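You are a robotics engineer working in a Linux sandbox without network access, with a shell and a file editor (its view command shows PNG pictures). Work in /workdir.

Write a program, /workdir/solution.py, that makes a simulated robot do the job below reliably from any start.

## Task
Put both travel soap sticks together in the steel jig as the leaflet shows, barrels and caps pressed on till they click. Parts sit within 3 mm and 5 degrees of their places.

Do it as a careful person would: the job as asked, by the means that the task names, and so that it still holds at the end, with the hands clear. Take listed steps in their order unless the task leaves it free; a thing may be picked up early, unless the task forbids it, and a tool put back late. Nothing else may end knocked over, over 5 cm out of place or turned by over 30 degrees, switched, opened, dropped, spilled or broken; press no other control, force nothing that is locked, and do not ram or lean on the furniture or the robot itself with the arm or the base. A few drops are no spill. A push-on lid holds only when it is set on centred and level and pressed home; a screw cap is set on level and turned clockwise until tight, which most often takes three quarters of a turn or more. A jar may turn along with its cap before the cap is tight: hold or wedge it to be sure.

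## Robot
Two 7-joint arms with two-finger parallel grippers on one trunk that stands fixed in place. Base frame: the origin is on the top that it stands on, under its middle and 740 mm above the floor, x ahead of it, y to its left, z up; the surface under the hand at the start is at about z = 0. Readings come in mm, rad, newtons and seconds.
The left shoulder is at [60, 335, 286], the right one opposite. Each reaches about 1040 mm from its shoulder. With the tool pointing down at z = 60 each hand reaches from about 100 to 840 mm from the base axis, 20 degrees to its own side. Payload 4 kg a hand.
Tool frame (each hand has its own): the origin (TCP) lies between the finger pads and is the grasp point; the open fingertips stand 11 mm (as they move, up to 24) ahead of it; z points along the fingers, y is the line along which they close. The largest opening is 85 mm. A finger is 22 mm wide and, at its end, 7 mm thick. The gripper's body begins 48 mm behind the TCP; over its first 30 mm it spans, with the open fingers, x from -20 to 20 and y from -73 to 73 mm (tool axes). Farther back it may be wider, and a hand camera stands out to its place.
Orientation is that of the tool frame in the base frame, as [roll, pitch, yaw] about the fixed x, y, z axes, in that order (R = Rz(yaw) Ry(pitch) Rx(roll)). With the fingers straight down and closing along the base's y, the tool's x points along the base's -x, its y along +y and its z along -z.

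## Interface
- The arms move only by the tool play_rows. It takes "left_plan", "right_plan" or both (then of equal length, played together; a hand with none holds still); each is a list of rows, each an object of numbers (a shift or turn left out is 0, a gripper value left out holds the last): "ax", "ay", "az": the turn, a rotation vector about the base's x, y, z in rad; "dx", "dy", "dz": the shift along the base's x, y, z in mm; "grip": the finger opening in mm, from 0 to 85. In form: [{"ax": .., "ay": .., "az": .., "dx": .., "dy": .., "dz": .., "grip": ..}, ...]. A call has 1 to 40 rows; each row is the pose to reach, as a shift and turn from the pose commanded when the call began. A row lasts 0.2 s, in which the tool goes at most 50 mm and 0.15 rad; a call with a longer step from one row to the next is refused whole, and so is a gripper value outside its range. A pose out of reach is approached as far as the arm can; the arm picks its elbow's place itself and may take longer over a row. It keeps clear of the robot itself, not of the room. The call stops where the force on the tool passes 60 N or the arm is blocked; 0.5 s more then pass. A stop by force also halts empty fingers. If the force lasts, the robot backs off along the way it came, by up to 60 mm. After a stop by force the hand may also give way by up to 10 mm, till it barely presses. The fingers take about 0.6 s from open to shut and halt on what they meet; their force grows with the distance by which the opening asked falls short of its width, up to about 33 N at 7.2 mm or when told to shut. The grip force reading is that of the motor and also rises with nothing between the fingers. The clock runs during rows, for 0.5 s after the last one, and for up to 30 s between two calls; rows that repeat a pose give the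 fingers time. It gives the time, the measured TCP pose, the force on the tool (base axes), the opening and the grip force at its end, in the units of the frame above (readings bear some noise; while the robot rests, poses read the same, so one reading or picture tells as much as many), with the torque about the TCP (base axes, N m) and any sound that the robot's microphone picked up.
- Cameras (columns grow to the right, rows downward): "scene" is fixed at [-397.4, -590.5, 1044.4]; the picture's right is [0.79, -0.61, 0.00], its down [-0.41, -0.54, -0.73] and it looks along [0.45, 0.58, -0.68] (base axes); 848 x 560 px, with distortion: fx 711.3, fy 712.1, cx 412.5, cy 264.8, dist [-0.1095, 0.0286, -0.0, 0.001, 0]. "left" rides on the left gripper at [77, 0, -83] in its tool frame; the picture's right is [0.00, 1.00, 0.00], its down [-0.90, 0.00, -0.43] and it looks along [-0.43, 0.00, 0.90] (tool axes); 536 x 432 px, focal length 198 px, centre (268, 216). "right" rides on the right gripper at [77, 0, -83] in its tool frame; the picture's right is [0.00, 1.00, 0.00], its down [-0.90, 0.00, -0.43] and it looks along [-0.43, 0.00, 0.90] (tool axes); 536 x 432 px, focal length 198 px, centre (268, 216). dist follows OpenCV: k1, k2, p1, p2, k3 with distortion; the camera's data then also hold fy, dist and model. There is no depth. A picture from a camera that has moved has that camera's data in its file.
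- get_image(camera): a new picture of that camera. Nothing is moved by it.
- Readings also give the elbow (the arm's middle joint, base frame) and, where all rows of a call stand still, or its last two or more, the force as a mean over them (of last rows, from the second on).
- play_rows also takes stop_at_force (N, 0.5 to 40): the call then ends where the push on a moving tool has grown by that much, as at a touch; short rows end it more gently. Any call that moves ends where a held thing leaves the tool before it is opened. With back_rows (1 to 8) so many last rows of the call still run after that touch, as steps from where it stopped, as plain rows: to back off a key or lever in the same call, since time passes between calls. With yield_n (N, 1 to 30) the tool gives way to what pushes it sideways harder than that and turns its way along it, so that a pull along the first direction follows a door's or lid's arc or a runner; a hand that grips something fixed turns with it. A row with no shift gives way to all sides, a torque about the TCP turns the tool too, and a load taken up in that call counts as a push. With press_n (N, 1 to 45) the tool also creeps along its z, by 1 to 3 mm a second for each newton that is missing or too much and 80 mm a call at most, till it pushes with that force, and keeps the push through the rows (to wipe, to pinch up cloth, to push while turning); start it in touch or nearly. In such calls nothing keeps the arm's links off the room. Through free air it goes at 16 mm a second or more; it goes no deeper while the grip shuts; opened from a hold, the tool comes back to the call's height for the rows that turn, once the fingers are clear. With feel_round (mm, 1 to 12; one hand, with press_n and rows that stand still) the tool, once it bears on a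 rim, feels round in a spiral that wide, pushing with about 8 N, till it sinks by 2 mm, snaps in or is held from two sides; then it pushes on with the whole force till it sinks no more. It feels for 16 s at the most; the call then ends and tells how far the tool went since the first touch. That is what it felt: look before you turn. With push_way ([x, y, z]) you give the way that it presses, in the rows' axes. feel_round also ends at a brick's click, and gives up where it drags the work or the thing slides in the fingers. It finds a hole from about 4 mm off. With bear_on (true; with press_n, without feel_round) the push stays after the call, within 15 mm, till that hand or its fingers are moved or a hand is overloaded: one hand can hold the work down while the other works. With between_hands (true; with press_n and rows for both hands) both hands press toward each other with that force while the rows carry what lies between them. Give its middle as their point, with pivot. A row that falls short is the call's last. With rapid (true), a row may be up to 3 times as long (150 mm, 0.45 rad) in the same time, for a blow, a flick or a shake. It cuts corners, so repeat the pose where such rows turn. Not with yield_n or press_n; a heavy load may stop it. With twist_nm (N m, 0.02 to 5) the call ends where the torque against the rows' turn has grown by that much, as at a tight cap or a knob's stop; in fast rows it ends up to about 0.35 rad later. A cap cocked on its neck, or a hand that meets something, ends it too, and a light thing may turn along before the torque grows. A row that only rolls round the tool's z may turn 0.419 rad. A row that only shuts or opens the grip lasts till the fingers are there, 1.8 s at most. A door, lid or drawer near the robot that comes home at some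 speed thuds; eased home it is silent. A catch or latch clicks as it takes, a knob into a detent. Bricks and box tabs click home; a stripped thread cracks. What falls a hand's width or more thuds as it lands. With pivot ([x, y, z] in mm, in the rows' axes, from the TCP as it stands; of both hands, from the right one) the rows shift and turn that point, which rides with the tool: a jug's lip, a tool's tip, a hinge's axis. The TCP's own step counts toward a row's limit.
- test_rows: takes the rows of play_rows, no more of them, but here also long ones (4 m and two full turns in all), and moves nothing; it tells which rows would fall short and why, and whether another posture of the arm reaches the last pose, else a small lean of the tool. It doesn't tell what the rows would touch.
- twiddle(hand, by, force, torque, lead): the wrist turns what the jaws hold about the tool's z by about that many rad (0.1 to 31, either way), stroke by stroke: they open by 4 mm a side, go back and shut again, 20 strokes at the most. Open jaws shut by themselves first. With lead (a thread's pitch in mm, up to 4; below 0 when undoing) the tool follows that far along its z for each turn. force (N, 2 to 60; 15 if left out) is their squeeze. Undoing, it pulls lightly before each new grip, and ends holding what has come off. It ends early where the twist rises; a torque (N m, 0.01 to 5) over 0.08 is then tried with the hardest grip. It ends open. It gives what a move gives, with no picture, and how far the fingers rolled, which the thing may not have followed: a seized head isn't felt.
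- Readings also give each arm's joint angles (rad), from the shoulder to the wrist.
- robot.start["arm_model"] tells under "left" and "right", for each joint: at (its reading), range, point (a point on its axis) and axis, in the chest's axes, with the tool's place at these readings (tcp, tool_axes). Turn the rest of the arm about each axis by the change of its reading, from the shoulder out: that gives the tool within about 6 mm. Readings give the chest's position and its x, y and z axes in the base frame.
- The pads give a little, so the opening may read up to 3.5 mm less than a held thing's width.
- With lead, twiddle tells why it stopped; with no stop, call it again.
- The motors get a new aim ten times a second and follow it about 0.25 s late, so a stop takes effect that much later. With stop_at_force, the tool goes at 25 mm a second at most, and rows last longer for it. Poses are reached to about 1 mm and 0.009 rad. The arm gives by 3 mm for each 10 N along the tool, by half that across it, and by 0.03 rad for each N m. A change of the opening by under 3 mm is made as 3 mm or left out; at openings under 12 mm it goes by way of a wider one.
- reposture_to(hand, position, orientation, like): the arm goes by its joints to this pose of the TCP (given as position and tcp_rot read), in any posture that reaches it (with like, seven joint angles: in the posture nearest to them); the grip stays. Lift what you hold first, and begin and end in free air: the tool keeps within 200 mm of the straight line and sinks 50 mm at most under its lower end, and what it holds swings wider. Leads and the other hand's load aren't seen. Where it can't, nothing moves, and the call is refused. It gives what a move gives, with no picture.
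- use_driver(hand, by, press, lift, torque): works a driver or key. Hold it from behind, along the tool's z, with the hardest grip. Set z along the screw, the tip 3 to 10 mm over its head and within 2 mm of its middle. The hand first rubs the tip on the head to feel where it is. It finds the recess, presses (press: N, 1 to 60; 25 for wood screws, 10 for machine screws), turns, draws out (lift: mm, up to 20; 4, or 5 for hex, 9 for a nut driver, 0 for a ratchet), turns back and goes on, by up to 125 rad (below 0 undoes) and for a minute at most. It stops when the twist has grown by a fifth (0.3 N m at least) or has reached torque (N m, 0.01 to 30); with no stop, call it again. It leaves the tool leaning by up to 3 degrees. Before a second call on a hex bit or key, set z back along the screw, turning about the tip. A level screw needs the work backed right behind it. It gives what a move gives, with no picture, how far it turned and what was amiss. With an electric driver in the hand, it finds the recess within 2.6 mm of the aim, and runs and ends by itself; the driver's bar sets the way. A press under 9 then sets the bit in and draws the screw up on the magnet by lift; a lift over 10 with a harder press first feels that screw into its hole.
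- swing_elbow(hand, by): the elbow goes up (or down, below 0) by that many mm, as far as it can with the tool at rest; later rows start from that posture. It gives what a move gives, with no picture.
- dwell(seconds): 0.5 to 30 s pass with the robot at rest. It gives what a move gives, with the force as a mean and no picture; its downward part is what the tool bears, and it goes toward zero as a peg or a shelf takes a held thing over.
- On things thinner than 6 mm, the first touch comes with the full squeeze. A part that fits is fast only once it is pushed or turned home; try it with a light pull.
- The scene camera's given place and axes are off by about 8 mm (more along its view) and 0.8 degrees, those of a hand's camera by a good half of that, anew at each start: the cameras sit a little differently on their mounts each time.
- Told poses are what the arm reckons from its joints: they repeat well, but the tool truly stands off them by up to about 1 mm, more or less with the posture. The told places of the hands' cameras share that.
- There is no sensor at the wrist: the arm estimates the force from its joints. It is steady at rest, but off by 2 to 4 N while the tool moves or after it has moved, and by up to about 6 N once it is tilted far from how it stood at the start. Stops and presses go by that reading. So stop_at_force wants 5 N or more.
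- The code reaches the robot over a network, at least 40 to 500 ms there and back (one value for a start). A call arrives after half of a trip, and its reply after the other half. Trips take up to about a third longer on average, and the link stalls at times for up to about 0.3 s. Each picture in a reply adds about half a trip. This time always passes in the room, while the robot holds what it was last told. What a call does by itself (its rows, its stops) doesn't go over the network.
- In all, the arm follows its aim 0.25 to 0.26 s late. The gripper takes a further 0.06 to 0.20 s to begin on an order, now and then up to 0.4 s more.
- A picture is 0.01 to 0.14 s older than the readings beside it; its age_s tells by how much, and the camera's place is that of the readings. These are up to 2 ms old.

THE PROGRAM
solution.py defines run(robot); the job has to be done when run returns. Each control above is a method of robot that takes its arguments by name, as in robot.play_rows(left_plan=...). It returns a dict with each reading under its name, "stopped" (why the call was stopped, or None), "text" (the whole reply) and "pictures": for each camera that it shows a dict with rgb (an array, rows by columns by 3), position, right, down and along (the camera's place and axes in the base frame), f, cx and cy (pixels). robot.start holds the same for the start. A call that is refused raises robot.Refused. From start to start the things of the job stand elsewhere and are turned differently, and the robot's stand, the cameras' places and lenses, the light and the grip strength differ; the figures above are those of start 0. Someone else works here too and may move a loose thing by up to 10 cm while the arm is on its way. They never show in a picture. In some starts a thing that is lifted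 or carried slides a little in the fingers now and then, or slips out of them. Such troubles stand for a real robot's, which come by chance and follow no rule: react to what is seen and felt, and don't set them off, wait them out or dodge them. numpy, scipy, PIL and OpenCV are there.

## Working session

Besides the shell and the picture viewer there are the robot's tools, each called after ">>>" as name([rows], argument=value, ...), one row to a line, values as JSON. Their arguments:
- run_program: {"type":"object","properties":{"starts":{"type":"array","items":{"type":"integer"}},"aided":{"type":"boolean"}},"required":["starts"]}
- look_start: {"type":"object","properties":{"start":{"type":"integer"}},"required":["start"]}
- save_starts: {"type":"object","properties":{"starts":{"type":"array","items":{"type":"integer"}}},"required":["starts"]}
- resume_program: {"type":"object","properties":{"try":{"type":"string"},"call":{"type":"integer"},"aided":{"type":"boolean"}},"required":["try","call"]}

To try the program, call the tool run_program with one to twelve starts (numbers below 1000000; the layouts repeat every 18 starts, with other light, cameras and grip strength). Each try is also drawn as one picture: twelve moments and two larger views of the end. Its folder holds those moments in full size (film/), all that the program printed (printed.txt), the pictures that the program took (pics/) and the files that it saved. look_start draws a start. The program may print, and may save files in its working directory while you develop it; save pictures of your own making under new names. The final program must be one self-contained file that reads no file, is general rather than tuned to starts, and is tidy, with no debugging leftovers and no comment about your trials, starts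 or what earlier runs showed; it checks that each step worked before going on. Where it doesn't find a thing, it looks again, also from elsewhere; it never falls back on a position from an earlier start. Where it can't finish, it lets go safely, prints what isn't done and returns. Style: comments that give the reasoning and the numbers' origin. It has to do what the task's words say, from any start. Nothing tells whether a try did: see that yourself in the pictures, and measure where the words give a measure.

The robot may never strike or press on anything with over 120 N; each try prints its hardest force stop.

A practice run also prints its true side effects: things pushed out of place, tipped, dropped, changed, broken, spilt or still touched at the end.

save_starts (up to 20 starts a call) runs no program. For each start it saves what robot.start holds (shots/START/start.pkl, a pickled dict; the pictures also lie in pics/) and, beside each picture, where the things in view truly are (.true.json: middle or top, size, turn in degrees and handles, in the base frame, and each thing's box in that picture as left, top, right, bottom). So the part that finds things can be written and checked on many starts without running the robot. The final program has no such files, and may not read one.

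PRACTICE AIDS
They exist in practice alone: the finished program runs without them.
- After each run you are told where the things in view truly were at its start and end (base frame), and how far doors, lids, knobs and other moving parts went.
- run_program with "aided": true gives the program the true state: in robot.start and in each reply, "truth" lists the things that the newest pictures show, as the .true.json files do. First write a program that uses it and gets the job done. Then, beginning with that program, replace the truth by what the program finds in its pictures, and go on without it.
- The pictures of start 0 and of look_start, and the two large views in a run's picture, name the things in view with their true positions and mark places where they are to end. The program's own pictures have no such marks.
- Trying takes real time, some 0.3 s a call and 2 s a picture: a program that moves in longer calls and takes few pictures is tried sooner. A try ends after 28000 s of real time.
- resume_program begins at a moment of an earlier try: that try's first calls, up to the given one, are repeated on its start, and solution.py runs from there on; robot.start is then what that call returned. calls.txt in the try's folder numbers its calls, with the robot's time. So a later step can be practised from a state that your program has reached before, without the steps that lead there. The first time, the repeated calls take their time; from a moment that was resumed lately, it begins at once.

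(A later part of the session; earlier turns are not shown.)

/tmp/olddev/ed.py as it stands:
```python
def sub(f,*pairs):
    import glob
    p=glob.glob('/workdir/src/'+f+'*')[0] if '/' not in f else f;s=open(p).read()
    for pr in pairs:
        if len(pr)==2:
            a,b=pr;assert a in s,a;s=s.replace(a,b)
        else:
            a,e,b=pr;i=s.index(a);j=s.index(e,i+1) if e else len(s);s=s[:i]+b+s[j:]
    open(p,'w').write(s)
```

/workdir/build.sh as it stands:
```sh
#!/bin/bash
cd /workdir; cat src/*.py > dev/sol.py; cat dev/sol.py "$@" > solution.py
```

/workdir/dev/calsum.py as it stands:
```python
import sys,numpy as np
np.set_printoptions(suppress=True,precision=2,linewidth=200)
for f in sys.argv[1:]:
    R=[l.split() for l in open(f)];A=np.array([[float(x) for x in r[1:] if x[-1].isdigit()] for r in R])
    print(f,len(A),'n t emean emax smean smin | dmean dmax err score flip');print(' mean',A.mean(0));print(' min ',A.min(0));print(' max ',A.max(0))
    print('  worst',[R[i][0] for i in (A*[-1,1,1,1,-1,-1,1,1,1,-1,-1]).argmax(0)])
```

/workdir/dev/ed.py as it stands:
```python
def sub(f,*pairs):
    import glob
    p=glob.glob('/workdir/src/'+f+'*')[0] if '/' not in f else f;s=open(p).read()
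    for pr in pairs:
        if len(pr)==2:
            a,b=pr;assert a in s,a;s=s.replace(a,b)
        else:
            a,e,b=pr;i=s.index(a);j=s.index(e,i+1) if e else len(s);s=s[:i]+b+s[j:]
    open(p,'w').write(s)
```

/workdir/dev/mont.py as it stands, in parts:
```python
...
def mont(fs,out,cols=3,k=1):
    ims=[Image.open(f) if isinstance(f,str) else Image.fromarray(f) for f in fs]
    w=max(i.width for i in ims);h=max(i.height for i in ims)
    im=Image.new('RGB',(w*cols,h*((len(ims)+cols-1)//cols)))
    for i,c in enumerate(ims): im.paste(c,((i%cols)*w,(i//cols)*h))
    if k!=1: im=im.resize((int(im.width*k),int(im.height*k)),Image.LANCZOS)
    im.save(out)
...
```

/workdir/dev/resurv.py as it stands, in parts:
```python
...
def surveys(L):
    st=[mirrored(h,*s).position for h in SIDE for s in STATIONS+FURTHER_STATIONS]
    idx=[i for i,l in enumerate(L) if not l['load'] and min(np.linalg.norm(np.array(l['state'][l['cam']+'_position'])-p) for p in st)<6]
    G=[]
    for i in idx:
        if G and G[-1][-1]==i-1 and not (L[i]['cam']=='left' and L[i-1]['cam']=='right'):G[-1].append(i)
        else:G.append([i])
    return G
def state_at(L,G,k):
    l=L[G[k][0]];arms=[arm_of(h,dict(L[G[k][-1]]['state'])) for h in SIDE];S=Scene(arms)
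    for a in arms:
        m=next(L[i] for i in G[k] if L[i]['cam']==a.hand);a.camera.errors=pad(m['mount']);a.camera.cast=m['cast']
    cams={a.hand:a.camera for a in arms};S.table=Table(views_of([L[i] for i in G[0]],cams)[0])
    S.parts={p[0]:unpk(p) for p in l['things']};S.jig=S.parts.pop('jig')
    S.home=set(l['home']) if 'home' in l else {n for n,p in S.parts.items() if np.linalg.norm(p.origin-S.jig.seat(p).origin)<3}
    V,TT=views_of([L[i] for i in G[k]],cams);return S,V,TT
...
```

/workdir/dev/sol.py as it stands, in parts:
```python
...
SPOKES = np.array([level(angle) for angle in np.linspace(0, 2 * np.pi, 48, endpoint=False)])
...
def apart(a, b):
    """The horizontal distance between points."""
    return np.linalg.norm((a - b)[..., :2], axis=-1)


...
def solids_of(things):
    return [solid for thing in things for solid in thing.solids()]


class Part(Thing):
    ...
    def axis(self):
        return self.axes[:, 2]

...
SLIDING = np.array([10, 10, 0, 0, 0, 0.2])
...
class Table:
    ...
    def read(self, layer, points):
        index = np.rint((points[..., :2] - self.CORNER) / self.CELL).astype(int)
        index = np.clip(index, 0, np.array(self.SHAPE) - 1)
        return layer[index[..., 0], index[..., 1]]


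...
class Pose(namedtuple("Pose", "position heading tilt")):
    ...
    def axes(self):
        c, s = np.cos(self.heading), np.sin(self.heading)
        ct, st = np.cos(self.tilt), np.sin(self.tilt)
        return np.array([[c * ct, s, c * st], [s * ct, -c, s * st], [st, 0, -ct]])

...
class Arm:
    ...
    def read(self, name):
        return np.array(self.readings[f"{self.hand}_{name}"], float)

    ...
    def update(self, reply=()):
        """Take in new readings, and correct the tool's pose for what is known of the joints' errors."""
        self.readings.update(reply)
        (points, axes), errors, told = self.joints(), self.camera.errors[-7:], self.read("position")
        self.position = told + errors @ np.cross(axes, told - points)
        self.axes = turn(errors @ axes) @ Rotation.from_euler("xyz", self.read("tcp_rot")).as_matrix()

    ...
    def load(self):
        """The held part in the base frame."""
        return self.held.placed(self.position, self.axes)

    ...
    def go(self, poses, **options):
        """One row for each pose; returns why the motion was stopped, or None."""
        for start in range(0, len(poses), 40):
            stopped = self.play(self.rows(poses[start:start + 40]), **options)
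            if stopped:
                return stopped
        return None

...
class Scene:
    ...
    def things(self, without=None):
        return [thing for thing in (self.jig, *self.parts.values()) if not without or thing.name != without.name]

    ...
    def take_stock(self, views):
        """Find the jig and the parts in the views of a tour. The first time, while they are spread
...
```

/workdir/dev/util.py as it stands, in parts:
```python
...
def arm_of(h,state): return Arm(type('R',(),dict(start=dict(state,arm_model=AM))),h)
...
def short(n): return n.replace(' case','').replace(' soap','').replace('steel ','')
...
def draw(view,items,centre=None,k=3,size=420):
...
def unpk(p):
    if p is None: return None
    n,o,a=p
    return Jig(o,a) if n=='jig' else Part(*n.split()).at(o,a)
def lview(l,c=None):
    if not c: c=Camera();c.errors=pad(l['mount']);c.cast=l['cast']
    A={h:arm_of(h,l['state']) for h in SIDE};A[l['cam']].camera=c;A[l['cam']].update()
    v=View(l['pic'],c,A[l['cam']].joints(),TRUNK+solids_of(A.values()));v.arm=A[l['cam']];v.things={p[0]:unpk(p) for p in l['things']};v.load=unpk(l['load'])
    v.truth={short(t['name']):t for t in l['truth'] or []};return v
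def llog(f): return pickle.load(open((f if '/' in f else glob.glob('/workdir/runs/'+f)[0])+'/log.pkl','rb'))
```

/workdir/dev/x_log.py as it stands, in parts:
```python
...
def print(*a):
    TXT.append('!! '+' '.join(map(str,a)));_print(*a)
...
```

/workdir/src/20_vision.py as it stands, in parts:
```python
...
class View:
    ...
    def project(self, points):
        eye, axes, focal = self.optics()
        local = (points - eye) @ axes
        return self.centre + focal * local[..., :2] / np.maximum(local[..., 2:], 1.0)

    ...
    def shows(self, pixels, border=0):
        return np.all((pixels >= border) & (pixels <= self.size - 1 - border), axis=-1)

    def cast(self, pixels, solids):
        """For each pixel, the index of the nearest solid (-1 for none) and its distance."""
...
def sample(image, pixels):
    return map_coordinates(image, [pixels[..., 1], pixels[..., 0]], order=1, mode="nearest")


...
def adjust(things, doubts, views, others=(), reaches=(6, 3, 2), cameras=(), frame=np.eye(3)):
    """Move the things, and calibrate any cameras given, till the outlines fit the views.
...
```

```bash
cd /workdir; export OMP_NUM_THREADS=1 OPENBLAS_NUM_THREADS=1; ls runs | sed 's/_start.*//' | uniq -c | tr '\n' ' '; cat > dev/t.py <<'E'
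from util import *
R=[]
for f in sys.argv[2:]:
    try:L=llog(f)
    except Exception: continue
    for i,l in enumerate(L):
        if not l.get('things') or not l.get('truth'):continue
        TT={short(t['name']):t for t in l['truth']}
        v=None
        for p in l['things']:
            if 'cap' not in p[0] or p[0] not in TT:continue
            cap=unpk(p);T=TT[p[0]];t=T.get('tilt',0);far=np.linalg.norm(l['pic']['position']-cap.middle)
            if 5<t<175 or abs(cap.axis[2])<.99 or apart(cap.middle,np.array(T['centre']))>4 or (t<5 and far>215):continue
            v=v or lview(l);oth=[o for o in [*v.things.values(),v.load] if o and o.name!=cap.name]
            cap=adjust([cap],SLIDING,[v],oth)[0][0];screens=solids_of(oth)+v.screens;view=v
            end=np.sign(cap.axis@(view.eye-cap.middle));centre=cap.middle+end*cap.axis*cap.height/2
            pixels=view.project(centre+np.multiply.outer([0.33,0.67,0.93],cap.radius*SPOKES)@cap.axes.T);far=np.linalg.norm(view.eye-centre);facing=end*cap.axis@(view.eye-centre)/far
            clear=view.shows(pixels)&(view.cast(pixels,screens)[1]>far)
            if facing<.3 or clear.all(0).mean()<.6:continue
            R.append(dict(f=f,i=i,open=t>90,far=far,facing=facing,b=sample(view.rgb.mean(2),pixels)[:,clear.all(0)],im=draw(v,[],centre,far/70,160)))
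pickle.dump(R,open(sys.argv[1],'wb'))
E
python3 dev/t.py /tmp/c1.pkl runs/019* runs/02[0-6]* & python3 dev/t.py /tmp/c2.pkl runs/02[78]* runs/030*; wait
cat > dev/t2.py <<'E'
from util import *
R=pickle.load(open('/tmp/c1.pkl','rb'))+pickle.load(open('/tmp/c2.pkl','rb'))
for name,g in dict(med=lambda b:np.percentile(b[:2],15)/np.median(b[2]),low=lambda b:np.percentile(b[:2],15)/np.percentile(b[2],15),low2=lambda b:np.percentile(b[:2],25)/np.percentile(b[2],25)).items():
    for o,near in((0,1),(1,1),(1,0)):
        x=np.sort([g(r['b']) for r in R if r['open']==o and (r['far']<215)==near]);print(name,o,near,len(x),x[:8] if not o else np.percentile(x,[0,25,50,75,90,100]))
g=lambda b:np.percentile(b[:2],15)/np.median(b[2])
mont([r['im'] for r in sorted([r for r in R if not r['open']],key=lambda r:g(r['b']))[:8]]+[r['im'] for r in R if r['open'] and r['far']<215][:16],'v.png',8)
E
python3 dev/t2.py
```

```text
      1 002       1 003       1 005       1 006       1 007       1 008       4 009      10 010       1 011       4 012       1 013       6 014       8 015       8 016       7 017       8 018      12 019      12 026       8 027       8 028       6 029      12 030 med 0 1 562 [0.45 0.58 0.59 0.59 0.61 0.61 0.62 0.62]
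med 1 1 3 [0.13 0.14 0.14 0.17 0.18 0.19]
med 1 0 1 [0.16 0.16 0.16 0.16 0.16 0.16]
low 0 1 562 [0.97 0.98 0.99 1.   1.   1.01 1.02 1.02]
low 1 1 3 [0.15 0.16 0.17 0.2  0.22 0.23]
low 1 0 1 [0.21 0.21 0.21 0.21 0.21 0.21]
low2 0 1 562 [0.84 0.84 0.85 0.86 0.87 0.88 0.89 0.9 ]
low2 1 1 3 [0.16 0.16 0.16 0.19 0.21 0.22]
low2 1 0 1 [0.19 0.19 0.19 0.19 0.19 0.19]
```

View /workdir/v.png

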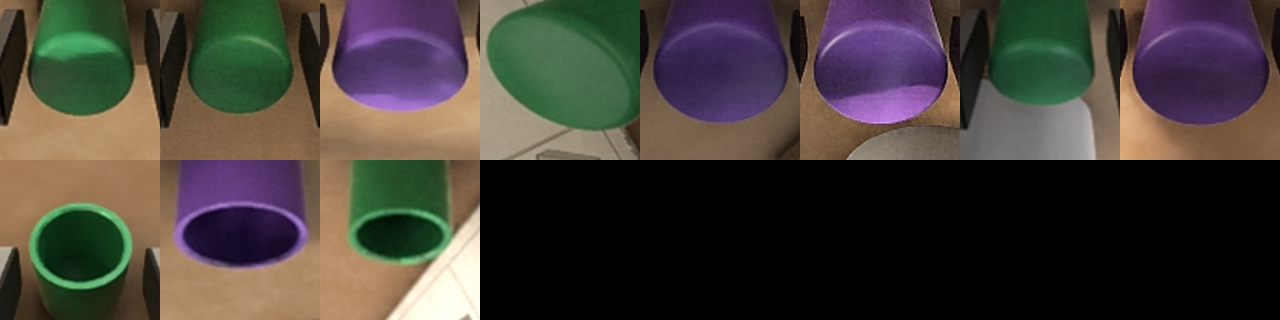

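```bash
cd /workdir; export OMP_NUM_THREADS=1 OPENBLAS_NUM_THREADS=1; cat > dev/t.py <<'E'
from resurv import *
for f in sys.argv[1:]:
    try:L=llog(f);G=surveys(L)
    except Exception: continue
    for k in range(1,len(G)):
        TT={short(t['name']):t for i in G[k] for t in L[i]['truth'] or []}
        N=[n for n,t in TT.items() if 'cap' in n and t.get('tilt',0)>5]
        if not N: continue
        S,V,TT=state_at(L,G,k);S.take_stock(V)
        for n in N:
            cap=S.parts.get(n);out=[]
            if not cap:continue
            for view in V:
                screens=solids_of(S.things(cap))+view.screens
                end=np.sign(cap.axis@(view.eye-cap.middle));centre=cap.middle+end*cap.axis*cap.height/2
                pixels=view.project(centre+np.multiply.outer([0.33,0.67,0.93],cap.radius*SPOKES)@cap.axes.T);far=np.linalg.norm(view.eye-centre);facing=end*cap.axis@(view.eye-centre)/far
                clear=view.shows(pixels)&(view.cast(pixels,screens)[1]>far)
                if facing<.3 or clear.all(0).mean()<.6:continue
                b=sample(view.rgb.mean(2),pixels)[:,clear.all(0)]
                out.append('%+d %d '%(end,far)+'/'.join('%.2f'%(np.percentile(b[:2],15)/np.percentile(b[2],q)) for q in(50,33,15)))
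            print(f[5:],k,n,TT[n]['tilt'],' | '.join(out),flush=True)
E
python3 dev/t.py runs/01[4-9]* runs/02[0-6]* & python3 dev/t.py runs/02[78]* runs/030*; wait
```

```text
028_start1008 6 green cap 90 +1 432 0.63/0.66/0.69 | +1 452 0.67/0.70/0.73
028_start1008 7 purple cap 180 -1 448 0.15/0.16/0.18 | -1 327 0.27/0.30/0.32 | -1 328 0.19/0.20/0.22 | -1 335 0.28/0.29/0.33 | -1 375 0.19/0.20/0.22 | -1 441 0.19/0.20/0.21 | -1 284 0.17/0.18/0.21 | -1 420 0.17/0.18/0.19 | -1 567 0.20/0.22/0.23
017_start38 2 green cap 90 +1 487 0.60/0.77/0.98 | +1 586 0.56/0.82/0.93
017_start38 3 green cap 90 -1 519 0.32/0.36/0.40 | -1 555 0.66/0.74/0.85 | -1 588 0.24/0.29/0.33
028_start1010 5 green cap 180 -1 570 0.14/0.15/0.20 | -1 369 0.14/0.15/0.15 | -1 279 0.18/0.19/0.22 | -1 474 0.15/0.16/0.19 | -1 550 0.15/0.17/0.19 | -1 361 0.18/0.19/0.20 | -1 281 0.16/0.18/0.19 | -1 355 0.20/0.21/0.22 | -1 452 0.17/0.17/0.18
017_start38 4 green cap 90 -1 518 0.30/0.31/0.38 | -1 555 0.63/0.66/0.75 | -1 589 0.25/0.29/0.36
019_start37 4 green cap 180 -1 335 0.18/0.19/0.23 | -1 286 0.10/0.11/0.11 | -1 329 0.18/0.20/0.22 | -1 419 0.13/0.14/0.14 | -1 393 0.12/0.13/0.14 | -1 262 0.20/0.21/0.22 | -1 374 0.10/0.10/0.11 | -1 514 0.12/0.12/0.13
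019_start37 5 green cap 90 -1 448 0.26/0.29/0.35 | +1 347 0.61/0.65/0.75 | -1 545 0.31/0.33/0.41 | +1 455 0.60/0.67/0.76 | +1 307 0.67/0.71/0.77 | +1 441 0.59/0.62/0.70 | +1 582 0.51/0.62/0.76
```

```bash
cd /workdir; python3 - <<'E'
import sys; sys.path.insert(0,'dev')
from ed import sub
sub('30',
('''    The darkest of the open end looks a quarter as bright as the rim, that of the closed end
    about as bright; a view in between casts no vote."""''','''    The darkest of the open end is at most 0.4 times as bright as the darkest of its rim, that
    of the closed end at least 0.7 times, even with a shadow across it. Near views count most."""'''),
('''    darkest = np.percentile(inner, 15) / (np.median(rim) + 0.1)
    return end * (int(darkest > 0.75) - int(darkest < 0.45)) * facing / far ** 2''','''    return end * np.sign(np.percentile(inner, 15) - 0.55 * np.percentile(rim, 15)) * facing / far ** 2'''))
sub('00',("from scipy.optimize import least_squares\n",""))
E
./build.sh dev/x_log.py; grep -c least_squares solution.py
```

```text
0
```

>>> run_program(starts=[2018,2025,2026,2027,2028,2029,2031,2033,2034,2035,2039,2048], aided=true)

```text
start 2018: the program ran to its end; ended at 1313 s after 630 calls; force stops 0; side effects: none; picture: runs/032_start2018/film.png
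truly, at the start (base frame, mm): steel jig middle [171.0, -33.0, 10.0], turned -70.0 degrees; purple case foot middle [163.0, 237.0, 12.0], turned 87.0 degrees; purple soap stick middle [292.0, -11.0, 35.0], turned -50.0 degrees; green case foot middle [90.0, 116.0, 12.0], turned 6.0 degrees; purple case barrel middle [40.0, -95.0, 30.0], turned -11.0 degrees; purple case cap middle [170.0, -218.0, 20.0], turned 13.0 degrees; green case barrel middle [257.0, 193.0, 30.0], turned 58.0 degrees; green case cap middle [318.0, 268.0, 20.0], turned -123.0 degrees; soap stick leaflet middle [445.0, -36.0, 133.0], turned -94.0 degrees
truly, at the end (base frame, mm): steel jig middle [171.0, -33.0, 10.0], turned -70.0 degrees; purple case foot middle [163.0, 237.0, 12.0], turned 87.0 degrees; purple soap stick middle [292.0, -11.0, 35.0], turned -50.0 degrees; green case foot middle [189.0, -83.0, 26.0], turned 1.0 degrees; green soap stick middle [142.0, -309.0, 35.0], turned -7.0 degrees; purple case barrel middle [40.0, -95.0, 30.0], turned -11.0 degrees; purple case cap middle [170.0, -218.0, 20.0], turned 13.0 degrees; green case barrel middle [257.0, 193.0, 30.0], turned 58.0 degrees; green case cap middle [318.0, 268.0, 20.0], turned -123.0 degrees
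Setback: the green foot slipped out of the fingers.
Setback: the green foot is no longer where it was.
Setback: the right hand did not get where it should: out of reach.
Setback: the right hand did not get where it should: out of reach.
Setback: the right hand did not get where it should: out of reach.
Setback: the right hand did not get where it should: out of reach.
Setback: the right hand did not get where it should: out of reach.
Setback: the right hand did not get where it should: out of reach.
Setback: the right hand did not get where it should: out of reach.
Setback: the right hand did not get where it should: out of reach.
Not done: these parts are not fitted: purple foot, green barrel, purple barrel, green stick, purple stick, green cap, purple cap.

start 2025: the program ran to its end; ended at 637 s after 287 calls; force stops 0; side effects: none; picture: runs/032_start2025/film.png
truly, at the start (base frame, mm): steel jig middle [244.0, 88.0, 10.0], turned -17.0 degrees; purple soap stick middle [232.0, 428.0, 35.0], turned -124.0 degrees; green case foot middle [184.0, -78.0, 12.0], turned -166.0 degrees; green soap stick middle [331.0, -36.0, 35.0], turned -80.0 degrees; purple case barrel middle [241.0, 234.0, 30.0], turned -121.0 degrees; purple case cap middle [26.0, -122.0, 20.0], turned 169.0 degrees; green case barrel middle [98.0, -43.0, 30.0], turned 48.0 degrees; green case cap middle [277.0, 311.0, 20.0], turned -28.0 degrees; soap stick leaflet middle [514.0, 76.0, 133.0], turned -87.0 degrees
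truly, at the end (base frame, mm): steel jig middle [244.0, 88.0, 10.0], turned -17.0 degrees; purple case foot middle [195.0, 104.0, 26.0], turned 82.0 degrees; green case foot middle [294.0, 73.0, 26.0], turned -156.0 degrees; purple case barrel middle [195.0, 104.0, 61.0], turned -120.0 degrees; purple case cap middle [195.0, 104.0, 93.0], turned 169.0 degrees; green case barrel middle [294.0, 73.0, 61.0], turned 47.0 degrees; green case cap middle [294.0, 73.0, 93.0], turned -29.0 degrees
Setback: the green foot is no longer where it was.
Both soap sticks are put together; barrels and caps clicked home.

start 2026: the program ran to its end; ended at 523 s after 237 calls; force stops 0; side effects: none; picture: runs/032_start2026/film.png
truly, at the start (base frame, mm): steel jig middle [330.0, -20.0, 10.0], turned 88.0 degrees; purple case foot middle [87.0, 29.0, 12.0], turned -12.0 degrees; purple soap stick middle [168.0, 130.0, 35.0], turned -78.0 degrees; green case foot middle [259.0, -174.0, 12.0], turned -69.0 degrees; green soap stick middle [202.0, -139.0, 35.0], turned 84.0 degrees; purple case barrel middle [271.0, -322.0, 30.0], turned 26.0 degrees; purple case cap middle [15.0, -190.0, 20.0], turned -156.0 degrees; green case barrel middle [252.0, 158.0, 30.0], turned -112.0 degrees; green case cap middle [179.0, 27.0, 20.0], turned -177.0 degrees; soap stick leaflet middle [500.0, -195.0, 133.0], turned -90.0 degrees
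truly, at the end (base frame, mm): steel jig middle [330.0, -20.0, 10.0], turned 88.0 degrees; purple case foot middle [328.0, -71.0, 26.0], turned 4.0 degrees; green case foot middle [332.0, 33.0, 26.0], turned -69.0 degrees; purple case barrel middle [328.0, -71.0, 61.0], turned 28.0 degrees; purple case cap middle [328.0, -71.0, 93.0], turned -142.0 degrees; green case barrel middle [332.0, 33.0, 61.0], turned -111.0 degrees; green case cap middle [332.0, 33.0, 93.0], turned -178.0 degrees
Both soap sticks are put together; barrels and caps clicked home.

start 2027: the program ran to its end; ended at 660 s after 285 calls; force stops 0; side effects: none; picture: runs/032_start2027/film.png
truly, at the start (base frame, mm): steel jig middle [215.0, -92.0, 10.0], turned -89.0 degrees; purple case foot middle [103.0, 50.0, 12.0], turned -2.0 degrees; purple soap stick middle [217.0, 162.0, 35.0], turned 91.0 degrees; green case foot middle [233.0, -386.0, 12.0], turned 28.0 degrees; green soap stick middle [202.0, -280.0, 35.0], turned 39.0 degrees; purple case barrel middle [31.0, -101.0, 30.0], turned 166.0 degrees; purple case cap middle [99.0, -192.0, 20.0], turned -105.0 degrees; green case barrel middle [331.0, -135.0, 30.0], turned -111.0 degrees; green case cap middle [189.0, 57.0, 20.0], turned 89.0 degrees; soap stick leaflet middle [525.0, -91.0, 133.0], turned -88.0 degrees
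truly, at the end (base frame, mm): steel jig middle [215.0, -92.0, 10.0], turned -89.0 degrees; purple case foot middle [215.0, -40.0, 26.0], turned -2.0 degrees; green case foot middle [216.0, -145.0, 26.0], turned 29.0 degrees; purple case barrel middle [215.0, -40.0, 61.0], turned 158.0 degrees; purple case cap middle [215.0, -40.0, 93.0], turned -105.0 degrees; green case barrel middle [216.0, -145.0, 61.0], turned -109.0 degrees; green case cap middle [216.0, -145.0, 93.0], turned 89.0 degrees
Setback: the purple barrel is not where it should be.
Both soap sticks are put together; barrels and caps clicked home.

start 2028: the program ran to its end; ended at 834 s after 378 calls; force stops 0; side effects: none; picture: runs/032_start2028/film.png
truly, at the start (base frame, mm): steel jig middle [189.0, -96.0, 10.0], turned 80.0 degrees; purple case foot middle [238.0, 217.0, 12.0], turned 118.0 degrees; purple soap stick middle [204.0, 92.0, 35.0], turned -40.0 degrees; green case foot middle [374.0, -204.0, 12.0], turned 87.0 degrees; green soap stick middle [78.0, -49.0, 35.0], turned -170.0 degrees; purple case barrel middle [38.0, 93.0, 30.0], turned -161.0 degrees; purple case cap middle [24.0, -187.0, 20.0], turned 31.0 degrees; green case barrel middle [168.0, 259.0, 30.0], turned 94.0 degrees; green case cap middle [277.0, 140.0, 20.0], turned -68.0 degrees; soap stick leaflet middle [497.0, 118.0, 133.0], turned -95.0 degrees
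truly, at the end (base frame, mm): steel jig middle [189.0, -96.0, 10.0], turned 80.0 degrees; purple case foot middle [180.0, -147.0, 26.0], turned 115.0 degrees; green case foot middle [198.0, -44.0, 26.0], turned 88.0 degrees; purple case barrel middle [180.0, -147.0, 61.0], turned -166.0 degrees; purple case cap middle [180.0, -147.0, 93.0], turned 31.0 degrees; green case barrel middle [198.0, -44.0, 61.0], turned 94.0 degrees; green case cap middle [198.0, -44.0, 93.0], turned -4.0 degrees
Setback: the purple stick slipped out of the fingers.
Setback: the green cap slipped out of the fingers.
Both soap sticks are put together; barrels and caps clicked home.

start 2029: the program ran to its end; ended at 494 s after 238 calls; force stops 0; side effects: none; picture: runs/032_start2029/film.png
truly, at the start (base frame, mm): steel jig middle [198.0, 150.0, 10.0], turned -90.0 degrees; purple soap stick middle [183.0, 326.0, 35.0], turned -126.0 degrees; green case foot middle [90.0, 159.0, 12.0], turned 111.0 degrees; green soap stick middle [208.0, -13.0, 35.0], turned -87.0 degrees; purple case barrel middle [369.0, -103.0, 30.0], turned -155.0 degrees; purple case cap middle [71.0, -116.0, 20.0], turned -49.0 degrees; green case barrel middle [252.0, 381.0, 30.0], turned 140.0 degrees; green case cap middle [302.0, 234.0, 20.0], turned 176.0 degrees; soap stick leaflet middle [482.0, 202.0, 133.0], turned -97.0 degrees
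truly, at the end (base frame, mm): steel jig middle [198.0, 150.0, 10.0], turned -90.0 degrees; purple case foot middle [198.0, 202.0, 26.0], turned -28.0 degrees; green case foot middle [197.0, 98.0, 26.0], turned 111.0 degrees; purple case barrel middle [198.0, 202.0, 61.0], turned -155.0 degrees; purple case cap middle [198.0, 202.0, 93.0], turned -19.0 degrees; green case barrel middle [197.0, 98.0, 61.0], turned 125.0 degrees; green case cap middle [198.0, 98.0, 93.0], turned 176.0 degrees
Both soap sticks are put together; barrels and caps clicked home.

start 2031: the program ran to its end; ended at 515 s after 237 calls; force stops 0; side effects: none; picture: runs/032_start2031/film.png
truly, at the start (base frame, mm): steel jig middle [123.0, -71.0, 10.0], turned 96.0 degrees; purple case foot middle [226.0, 100.0, 12.0], turned 154.0 degrees; green case foot middle [60.0, -218.0, 12.0], turned -93.0 degrees; green soap stick middle [191.0, -213.0, 35.0], turned 138.0 degrees; purple case barrel middle [269.0, -331.0, 30.0], turned -148.0 degrees; purple case cap middle [273.0, -218.0, 20.0], turned -98.0 degrees; green case barrel middle [19.0, -109.0, 30.0], turned -123.0 degrees; green case cap middle [230.0, -21.0, 20.0], turned 95.0 degrees; soap stick leaflet middle [436.0, -113.0, 133.0], turned -89.0 degrees
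truly, at the end (base frame, mm): steel jig middle [123.0, -71.0, 10.0], turned 96.0 degrees; purple case foot middle [127.0, -123.0, 26.0], turned 155.0 degrees; green case foot middle [118.0, -19.0, 26.0], turned -148.0 degrees; purple case barrel middle [127.0, -123.0, 61.0], turned -149.0 degrees; purple case cap middle [127.0, -123.0, 93.0], turned -97.0 degrees; green case barrel middle [118.0, -19.0, 61.0], turned -48.0 degrees; green case cap middle [118.0, -19.0, 93.0], turned 126.0 degrees
Both soap sticks are put together; barrels and caps clicked home.

start 2033: the program ran to its end; ended at 595 s after 288 calls; force stops 0; side effects: none; picture: runs/032_start2033/film.png
truly, at the start (base frame, mm): steel jig middle [328.0, -58.0, 10.0], turned -91.0 degrees; purple case foot middle [51.0, 123.0, 12.0], turned 75.0 degrees; purple soap stick middle [88.0, 250.0, 35.0], turned 82.0 degrees; green case foot middle [226.0, -18.0, 12.0], turned -56.0 degrees; green soap stick middle [182.0, 51.0, 35.0], turned 51.0 degrees; purple case barrel middle [208.0, 119.0, 30.0], turned -1.0 degrees; purple case cap middle [124.0, -164.0, 20.0], turned 149.0 degrees; green case barrel middle [151.0, -62.0, 30.0], turned -65.0 degrees; green case cap middle [239.0, 286.0, 20.0], turned 146.0 degrees; soap stick leaflet middle [498.0, 6.0, 133.0], turned -94.0 degrees
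truly, at the end (base frame, mm): steel jig middle [328.0, -58.0, 10.0], turned -91.0 degrees; purple case foot middle [330.0, -6.0, 26.0], turned 76.0 degrees; green case foot middle [327.0, -110.0, 26.0], turned -55.0 degrees; purple case barrel middle [330.0, -6.0, 61.0], turned -1.0 degrees; purple case cap middle [330.0, -6.0, 93.0], turned 150.0 degrees; green case barrel middle [327.0, -110.0, 61.0], turned -54.0 degrees; green case cap middle [327.0, -110.0, 93.0], turned 147.0 degrees
Setback: the green barrel is no longer where it was.
Both soap sticks are put together; barrels and caps clicked home.

start 2034: the program ran to its end; ended at 477 s after 237 calls; force stops 0; side effects: none; picture: runs/032_start2034/film.png
truly, at the start (base frame, mm): steel jig middle [113.0, 115.0, 10.0], turned 0.0 degrees; purple case foot middle [139.0, 427.0, 12.0], turned 64.0 degrees; purple soap stick middle [236.0, 10.0, 35.0], turned -55.0 degrees; green case foot middle [222.0, -121.0, 12.0], turned 158.0 degrees; green soap stick middle [58.0, -131.0, 35.0], turned 19.0 degrees; purple case barrel middle [131.0, 239.0, 30.0], turned -101.0 degrees; purple case cap middle [114.0, 2.0, 20.0], turned -1.0 degrees; green case barrel middle [305.0, 100.0, 30.0], turned 22.0 degrees; green case cap middle [297.0, 373.0, 20.0], turned 24.0 degrees; soap stick leaflet middle [487.0, 82.0, 133.0], turned -93.0 degrees
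truly, at the end (base frame, mm): steel jig middle [113.0, 115.0, 10.0], turned 0.0 degrees; purple case foot middle [61.0, 115.0, 26.0], turned 11.0 degrees; purple soap stick middle [61.0, 116.0, 72.0], turned -55.0 degrees; green case foot middle [166.0, 115.0, 26.0], turned 173.0 degrees; purple case barrel middle [61.0, 115.0, 61.0], turned -72.0 degrees; purple case cap middle [61.0, 115.0, 93.0], turned -1.0 degrees; green case barrel middle [166.0, 115.0, 61.0], turned 22.0 degrees; green case cap middle [166.0, 115.0, 93.0], turned -5.0 degrees
Both soap sticks are put together; barrels and caps clicked home.

start 2035: the program ran to its end; ended at 574 s after 243 calls; force stops 0; side effects: none; picture: runs/032_start2035/film.png
truly, at the start (base frame, mm): steel jig middle [65.0, 173.0, 10.0], turned -177.0 degrees; purple case foot middle [339.0, 34.0, 12.0], turned -38.0 degrees; purple soap stick middle [225.0, 230.0, 35.0], turned 85.0 degrees; green case foot middle [137.0, -86.0, 12.0], turned -160.0 degrees; green soap stick middle [273.0, -217.0, 35.0], turned -89.0 degrees; purple case barrel middle [212.0, -120.0, 30.0], turned -3.0 degrees; purple case cap middle [286.0, -147.0, 20.0], turned 33.0 degrees; green case barrel middle [10.0, -213.0, 30.0], turned 173.0 degrees; green case cap middle [249.0, -26.0, 20.0], turned 170.0 degrees; soap stick leaflet middle [516.0, -78.0, 133.0], turned -85.0 degrees
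truly, at the end (base frame, mm): steel jig middle [65.0, 173.0, 10.0], turned -177.0 degrees; purple case foot middle [116.0, 177.0, 26.0], turned -53.0 degrees; purple soap stick middle [116.0, 177.0, 72.0], turned 56.0 degrees; green case foot middle [13.0, 171.0, 26.0], turned -157.0 degrees; purple case barrel middle [116.0, 177.0, 61.0], turned -3.0 degrees; purple case cap middle [116.0, 177.0, 93.0], turned 32.0 degrees; green case barrel middle [13.0, 171.0, 61.0], turned 57.0 degrees; green case cap middle [13.0, 171.0, 93.0], turned 124.0 degrees
Both soap sticks are put together; barrels and caps clicked home.

start 2039: the program ran to its end; ended at 502 s after 238 calls; force stops 0; side effects: none; picture: runs/032_start2039/film.png
truly, at the start (base frame, mm): steel jig middle [102.0, 50.0, 10.0], turned 90.0 degrees; purple case foot middle [145.0, -149.0, 12.0], turned 173.0 degrees; purple soap stick middle [208.0, -315.0, 35.0], turned 125.0 degrees; green case foot middle [71.0, 210.0, 12.0], turned -129.0 degrees; green soap stick middle [19.0, 80.0, 35.0], turned 155.0 degrees; purple case barrel middle [232.0, -34.0, 30.0], turned -158.0 degrees; purple case cap middle [270.0, 171.0, 20.0], turned 16.0 degrees; green case barrel middle [252.0, -110.0, 30.0], turned 74.0 degrees; green case cap middle [219.0, -243.0, 20.0], turned -39.0 degrees
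truly, at the end (base frame, mm): steel jig middle [102.0, 50.0, 10.0], turned 90.0 degrees; purple case foot middle [102.0, -3.0, 26.0], turned -69.0 degrees; purple soap stick middle [102.0, -3.0, 72.0], turned -160.0 degrees; green case foot middle [102.0, 102.0, 26.0], turned -85.0 degrees; purple case barrel middle [102.0, -3.0, 61.0], turned -103.0 degrees; purple case cap middle [102.0, -3.0, 93.0], turned -45.0 degrees; green case barrel middle [102.0, 102.0, 61.0], turned 73.0 degrees; green case cap middle [102.0, 102.0, 93.0], turned -38.0 degrees
Both soap sticks are put together; barrels and caps clicked home.

start 2048: the program ran to its end; ended at 552 s after 241 calls; force stops 0; side effects: none; picture: runs/032_start2048/film.png
truly, at the start (base frame, mm): steel jig middle [61.0, -180.0, 10.0], turned -178.0 degrees; purple case foot middle [357.0, -38.0, 12.0], turned -146.0 degrees; purple soap stick middle [6.0, 174.0, 35.0], turned -42.0 degrees; green case foot middle [208.0, -105.0, 12.0], turned -64.0 degrees; green soap stick middle [129.0, -260.0, 35.0], turned 159.0 degrees; purple case barrel middle [285.0, -196.0, 30.0], turned -174.0 degrees; purple case cap middle [300.0, -277.0, 20.0], turned 28.0 degrees; green case barrel middle [355.0, -150.0, 30.0], turned 114.0 degrees; green case cap middle [213.0, 252.0, 20.0], turned 129.0 degrees; soap stick leaflet middle [527.0, -81.0, 133.0], turned -92.0 degrees
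truly, at the end (base frame, mm): steel jig middle [61.0, -180.0, 10.0], turned -178.0 degrees; purple case foot middle [112.0, -178.0, 26.0], turned -147.0 degrees; green case foot middle [8.0, -182.0, 26.0], turned -108.0 degrees; purple case barrel middle [112.0, -178.0, 61.0], turned -159.0 degrees; purple case cap middle [112.0, -178.0, 93.0], turned 58.0 degrees; green case barrel middle [8.0, -182.0, 61.0], turned 86.0 degrees; green case cap middle [8.0, -182.0, 93.0], turned -169.0 degrees
Both soap sticks are put together; barrels and caps clicked home.
```

```bash
cd /workdir; export OMP_NUM_THREADS=1 OPENBLAS_NUM_THREADS=1; grep -v test_rows runs/032_start2018/notes.txt | cut -c1-170 | head -40; python3 - <<'E'
import sys; sys.path.insert(0,'dev')
from util import *
L=llog('032*2018');c=lview(L[10]).camera;print(c.errors[7:]*1e3)
for l in L[:13]:
    a=arm_of('right',l['state']);a.camera=c;a.update();print(a.read('position'),a.position-a.read('position'))
E
```

```text
[42/9]MOVE green foot right tilt 0 pick 90 place 90 goal [187.3 -81.   14. ] [0. 0. 1.]
[45/10]  measure green foot d[ 0.4 -1.1  0. ] lean 0.0 seen 0.90 err[-1.3 -0.4 -0.3] tilt 0
[47/11]  measure green foot d[ 0.4 -0.1  0. ] lean 0.0 seen 0.91 err[-0.9 -0.5 -0.3] tilt 0
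[48/11]  width 34.8
  #49 play_rows stopped in row 8 (right hand): the held thing left the tool; the commanded pose is now the measured one []
!! Setback: the green foot slipped out of the fingers.
[94/21]MOVE green foot right tilt 0 pick 45 place 60 goal [187.3 -81.   14. ] [0. 0. 1.]
[97/22]  measure green foot d[ 0.7 -1.4  0. ] lean 0.0 seen 0.90 err[-1.3 -0.4 -0.3] tilt 0
!! Setback: the green foot is no longer where it was.
[161/39]MOVE green foot right tilt 0 pick 120 place 105 goal [187.4 -80.9  14. ] [0. 0. 1.]
[164/40]  measure green foot d[-0.1 -0.6  0. ] lean 0.0 seen 0.93 err[-2.1 -0.2 -0.3] tilt 0
[166/41]  measure green foot d[ 0.5 -0.5  0. ] lean 0.0 seen 0.92 err[-1.6 -0.7 -0.3] tilt 0
[167/41]  width 34.4
[171/42]  held green foot d[-0.1 -0.   0. ] lean 0.3 seen 0.90 err[-1.2  0.3  0.6] tilt 0
[171/42]  jig jig d[ 0.2 -1.   0. ] lean 0.0 seen 1.00 err[-1.2 -0.1  3. ] tilt 0
[173/42]  aligned [ 0.4  0.6 11.3]
[176/43]  held green foot d[0.1 0.  0.3] lean 0.3 seen 0.89 err[-1.4  0.9  0.1] tilt 0
[176/43]  felt False 0.1 [ 0.1 -0.2  0.1]
[179/44]  measure green foot d[-0.4  0.   0. ] lean 0.0 seen 0.91 err[-1.9  1.1 -0.3] tilt 0
[186/44]MOVE purple foot right tilt 0 pick 15 place 15 goal [152.1  15.9  14. ] [0. 0. 1.]
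!! Setback: the right hand did not get where it should: out of reach.
[233/54]MOVE purple foot right tilt 0 pick 0 place 30 goal [151.8  16.8  14. ] [0. 0. 1.]
!! Setback: the right hand did not get where it should: out of reach.
[298/70]MOVE purple foot right tilt 0 pick 15 place 45 goal [151.8  16.7  14. ] [0. 0. 1.]
!! Setback: the right hand did not get where it should: out of reach.
[363/86]MOVE purple foot right tilt 0 pick -30 place 0 goal [151.8  16.9  14. ] [0. 0. 1.]
!! Setback: the right hand did not get where it should: out of reach.
[428/102]MOVE purple foot right tilt 0 pick 0 place -15 goal [151.8  16.8  14. ] [0. 0. 1.]
!! Setback: the right hand did not get where it should: out of reach.
[493/118]MOVE purple foot right tilt 0 pick 0 place 165 goal [151.8  16.9  14. ] [0. 0. 1.]
!! Setback: the right hand did not get where it should: out of reach.
[558/134]MOVE purple foot right tilt 0 pick -30 place 15 goal [151.9  16.8  14. ] [0. 0. 1.]
!! Setback: the right hand did not get where it should: out of reach.
[623/150]MOVE purple foot right tilt 0 pick 0 place 0 goal [151.9  16.8  14. ] [0. 0. 1.]
!! Setback: the right hand did not get where it should: out of reach.
!! Not done: these parts are not fitted: purple foot, green barrel, purple barrel, green stick, purple stick, green cap, purple cap.
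[ 5.18 -5.38 -5.22 -1.32  4.28  4.1  -0.32]
[ 270.2 -619.6  380.3] [1.05 2.52 2.34]
[ 270.2 -619.7  380.3] [1.06 2.52 2.34]
[ 270.2 -619.6  380.3] [1.05 2.52 2.34]
[ 270.2 -619.6  380.3] [1.05 2.52 2.34]
[ 270.2 -619.6  380.3] [1.05 2.52 2.34]
[ 269.9 -430.4  279.8] [-0.17  1.85  1.01]
[ 199.5 -140.   269.5] [-2.52  0.11 -0.89]
[220.7   0.3 200.2] [-3.95  0.49 -1.78]
[ 229.6 -109.6  260.1] [-2.71  0.34 -0.99]
[ 290.5 -330.1  280.4] [-1.31  2.   -0.58]
[ 87.6 114.1 104.1] [-2.53  1.34  3.11]
[ 90.9 113.8  29.2] [-2.59  2.02  3.12]
[ 270.5 -620.2  380.3] [1.05 2.51 2.34]
```

```bash
cd /workdir; python3 - <<'E'
import sys; sys.path.insert(0,'dev')
from ed import sub
sub('40',
('''        stopped = self.go(poses + poses[-1:] * 2, **options)  # time to come to rest before a picture
        if stopped or np.linalg.norm(self.position - poses[-1].position) > 8:
''','''        goal = poses[-1]
        stopped = self.go(poses + [goal] * 2, **options)  # time to come to rest before a picture
        if not stopped and np.linalg.norm(self.position - goal.position) > 2:
            stopped = self.go([goal] * 3, **options)  # over a long way the joints' errors add up
        if stopped or np.linalg.norm(self.position - goal.position) > 5:
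'''))
sub('60',
('''        candidates = []
        for held, arm in product''','''        candidates = []
        whims = {arm: max(self.setbacks - 1, 0) * self.chance.random() for arm in self.arms}
        for held, arm in product'''),
("candidates.append((cost, arm,","candidates.append((cost + whims[arm], arm,"),
("each makes the next choice of grip more varied","each makes the next choice of hand and grip more varied"))
E
./build.sh dev/x_log.py; cat dev/stat.py; python3 dev/stat.py runs/032*20[234]* | cut -c1-220 | head -30
```

```text
import sys,re,numpy as np
for f in sys.argv[1:]:
    N=open(f+'/notes.txt').read();out=[]
    for blk in N.split('MOVE ')[1:]:
        w=blk.split();s=w[0][0]+w[1][0]+w[2][0].upper()+w[4]
        felt=re.findall(r'felt (\w+) (\S+)',blk);pr=re.findall(r'pressed (\w+)',blk)
        s+=':'+','.join(('c' if a=='True' else '')+b for a,b in felt)+'p'*len(pr)
        for m in re.finditer(r'held \w+ \w+ d\[(.*?)\] lean (\S+)',blk):
            d=np.array(m[1].split(),float)
            if np.linalg.norm(d)>2:s+=' H%s/%s'%(d.round().astype(int),m[2])
        lo=[(float(m[2]),m[1]) for m in re.finditer(r'  (measure|held|jig) .*seen (\S+)',blk)]
        if lo and min(lo)[0]<.7:s+=' low %s %s'%min(lo)
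        if '!! Set' in blk:s+=' !!'
        out.append(s)
    print(f[5:],' | '.join(out),'| tr',N.count('test_rows'),'ref',N.count('REFUSED'))
032_start2025 gfL0: !! | gfR0:0.0 | pfR0:0.0 | gbL-10:3.1p | pbR0:3.4p | gsR0:-0.6 | psL-10:-0.3 | gcR0:c0.1 | pcL0:c-0.4 | tr 0 ref 0
032_start2026 gfL0:-1.9 H[-1  0 -2]/0.3 | pfR-20:0.1 | gbR0:2.4p | pbL0:4.1p | gsL0:-0.3 | psR0:-0.1 | gcR0:c0.1 | pcL0:c0.1 | tr 0 ref 0
032_start2027 gfL10:-0.2 | pfR-10:0.2 | gbL0:2.5p | pbL0: low 0.0 measure !! | pbL0:4.1p | gsL0:0.1 | psR0:-0.2 | gcL0:c0.1 | pcL0:c0.4 | tr 0 ref 0
032_start2028 gfR0:-0.0 | pfL-10:-0.3 | gbR0:3.5p | pbR-10:3.6,2.6ppp H[0 0 5]/5.8 H[0 0 9]/0.2 | gsL0:-0.4 | psL0: !! | psL0:-0.3 | gcR0: !! | gcR-45: | gcR0:c-0.4 | pcL0:c0.4 | tr 3 ref 0
032_start2029 gfR0:0.1 | pfR-10:0.1 | gbL-10:3.5p | pbR0:3.5pp | gsR0:-0.6 | psR-10:-0.0 | gcR0:c0.4 | pcL-10:c0.5 | tr 0 ref 0
032_start2031 gfL-10:0.4 | pfL0:0.3 | gbL0:6.2p H[ 0 -1  3]/0.1 | pbL0:2.6p | gsL0:1.0 H[ 0 -1  2]/0.1 | psR0:-0.4 | gcL0:c1.7 H[-1 -1  2]/0.4 | pcL0:c0.0 | tr 0 ref 0
032_start2033 gfL0:0.2 | pfR0:-0.0 | gbL0: !! | gbL0:3.0p | pbR0:3.9p | gsR0:-0.0 | psR-30:-0.4 | gcR0:c0.2 | pcL0:2.2p H[0 0 7]/0.2 | tr 0 ref 0
032_start2034 gfR0:-0.0 | pfL-30:-0.2 | gbR0:3.3p | pbR-10:3.2p | gsL0:-0.9 | psR0:-0.7 | gcL-10:c-0.1 | pcR-10:c-0.2 | tr 0 ref 0
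032_start2035 gfR0:0.3 | pfR0:-0.6 | gbL-20:5.5p H[0 0 3]/0.2 | pbR0:4.3p | gsR0:-1.0 | psR0:0.6 | gcR0:c-0.4 | pcR0:c-0.4 | tr 0 ref 0
032_start2039 gfR-10:0.2 | pfL-10:0.7 | gbR0:3.1p | pbL-10:4.3p | gsR0:-0.5 | psL0:0.0 | gcL0:c0.5 | pcR0:c0.5 H[0 0 4]/0.5 | tr 0 ref 0
032_start2048 gfL0:0.1 | pfL0:-0.4 | gbL0:2.7p | pbL0:3.1p | gsL-20:-0.4 | psR-10:-1.1 H[ 1  0 -4]/0.2 | gcL-20:c0.6 | pcL0:c2.2 H[-1 -1  2]/0.2 | tr 0 ref 1
```

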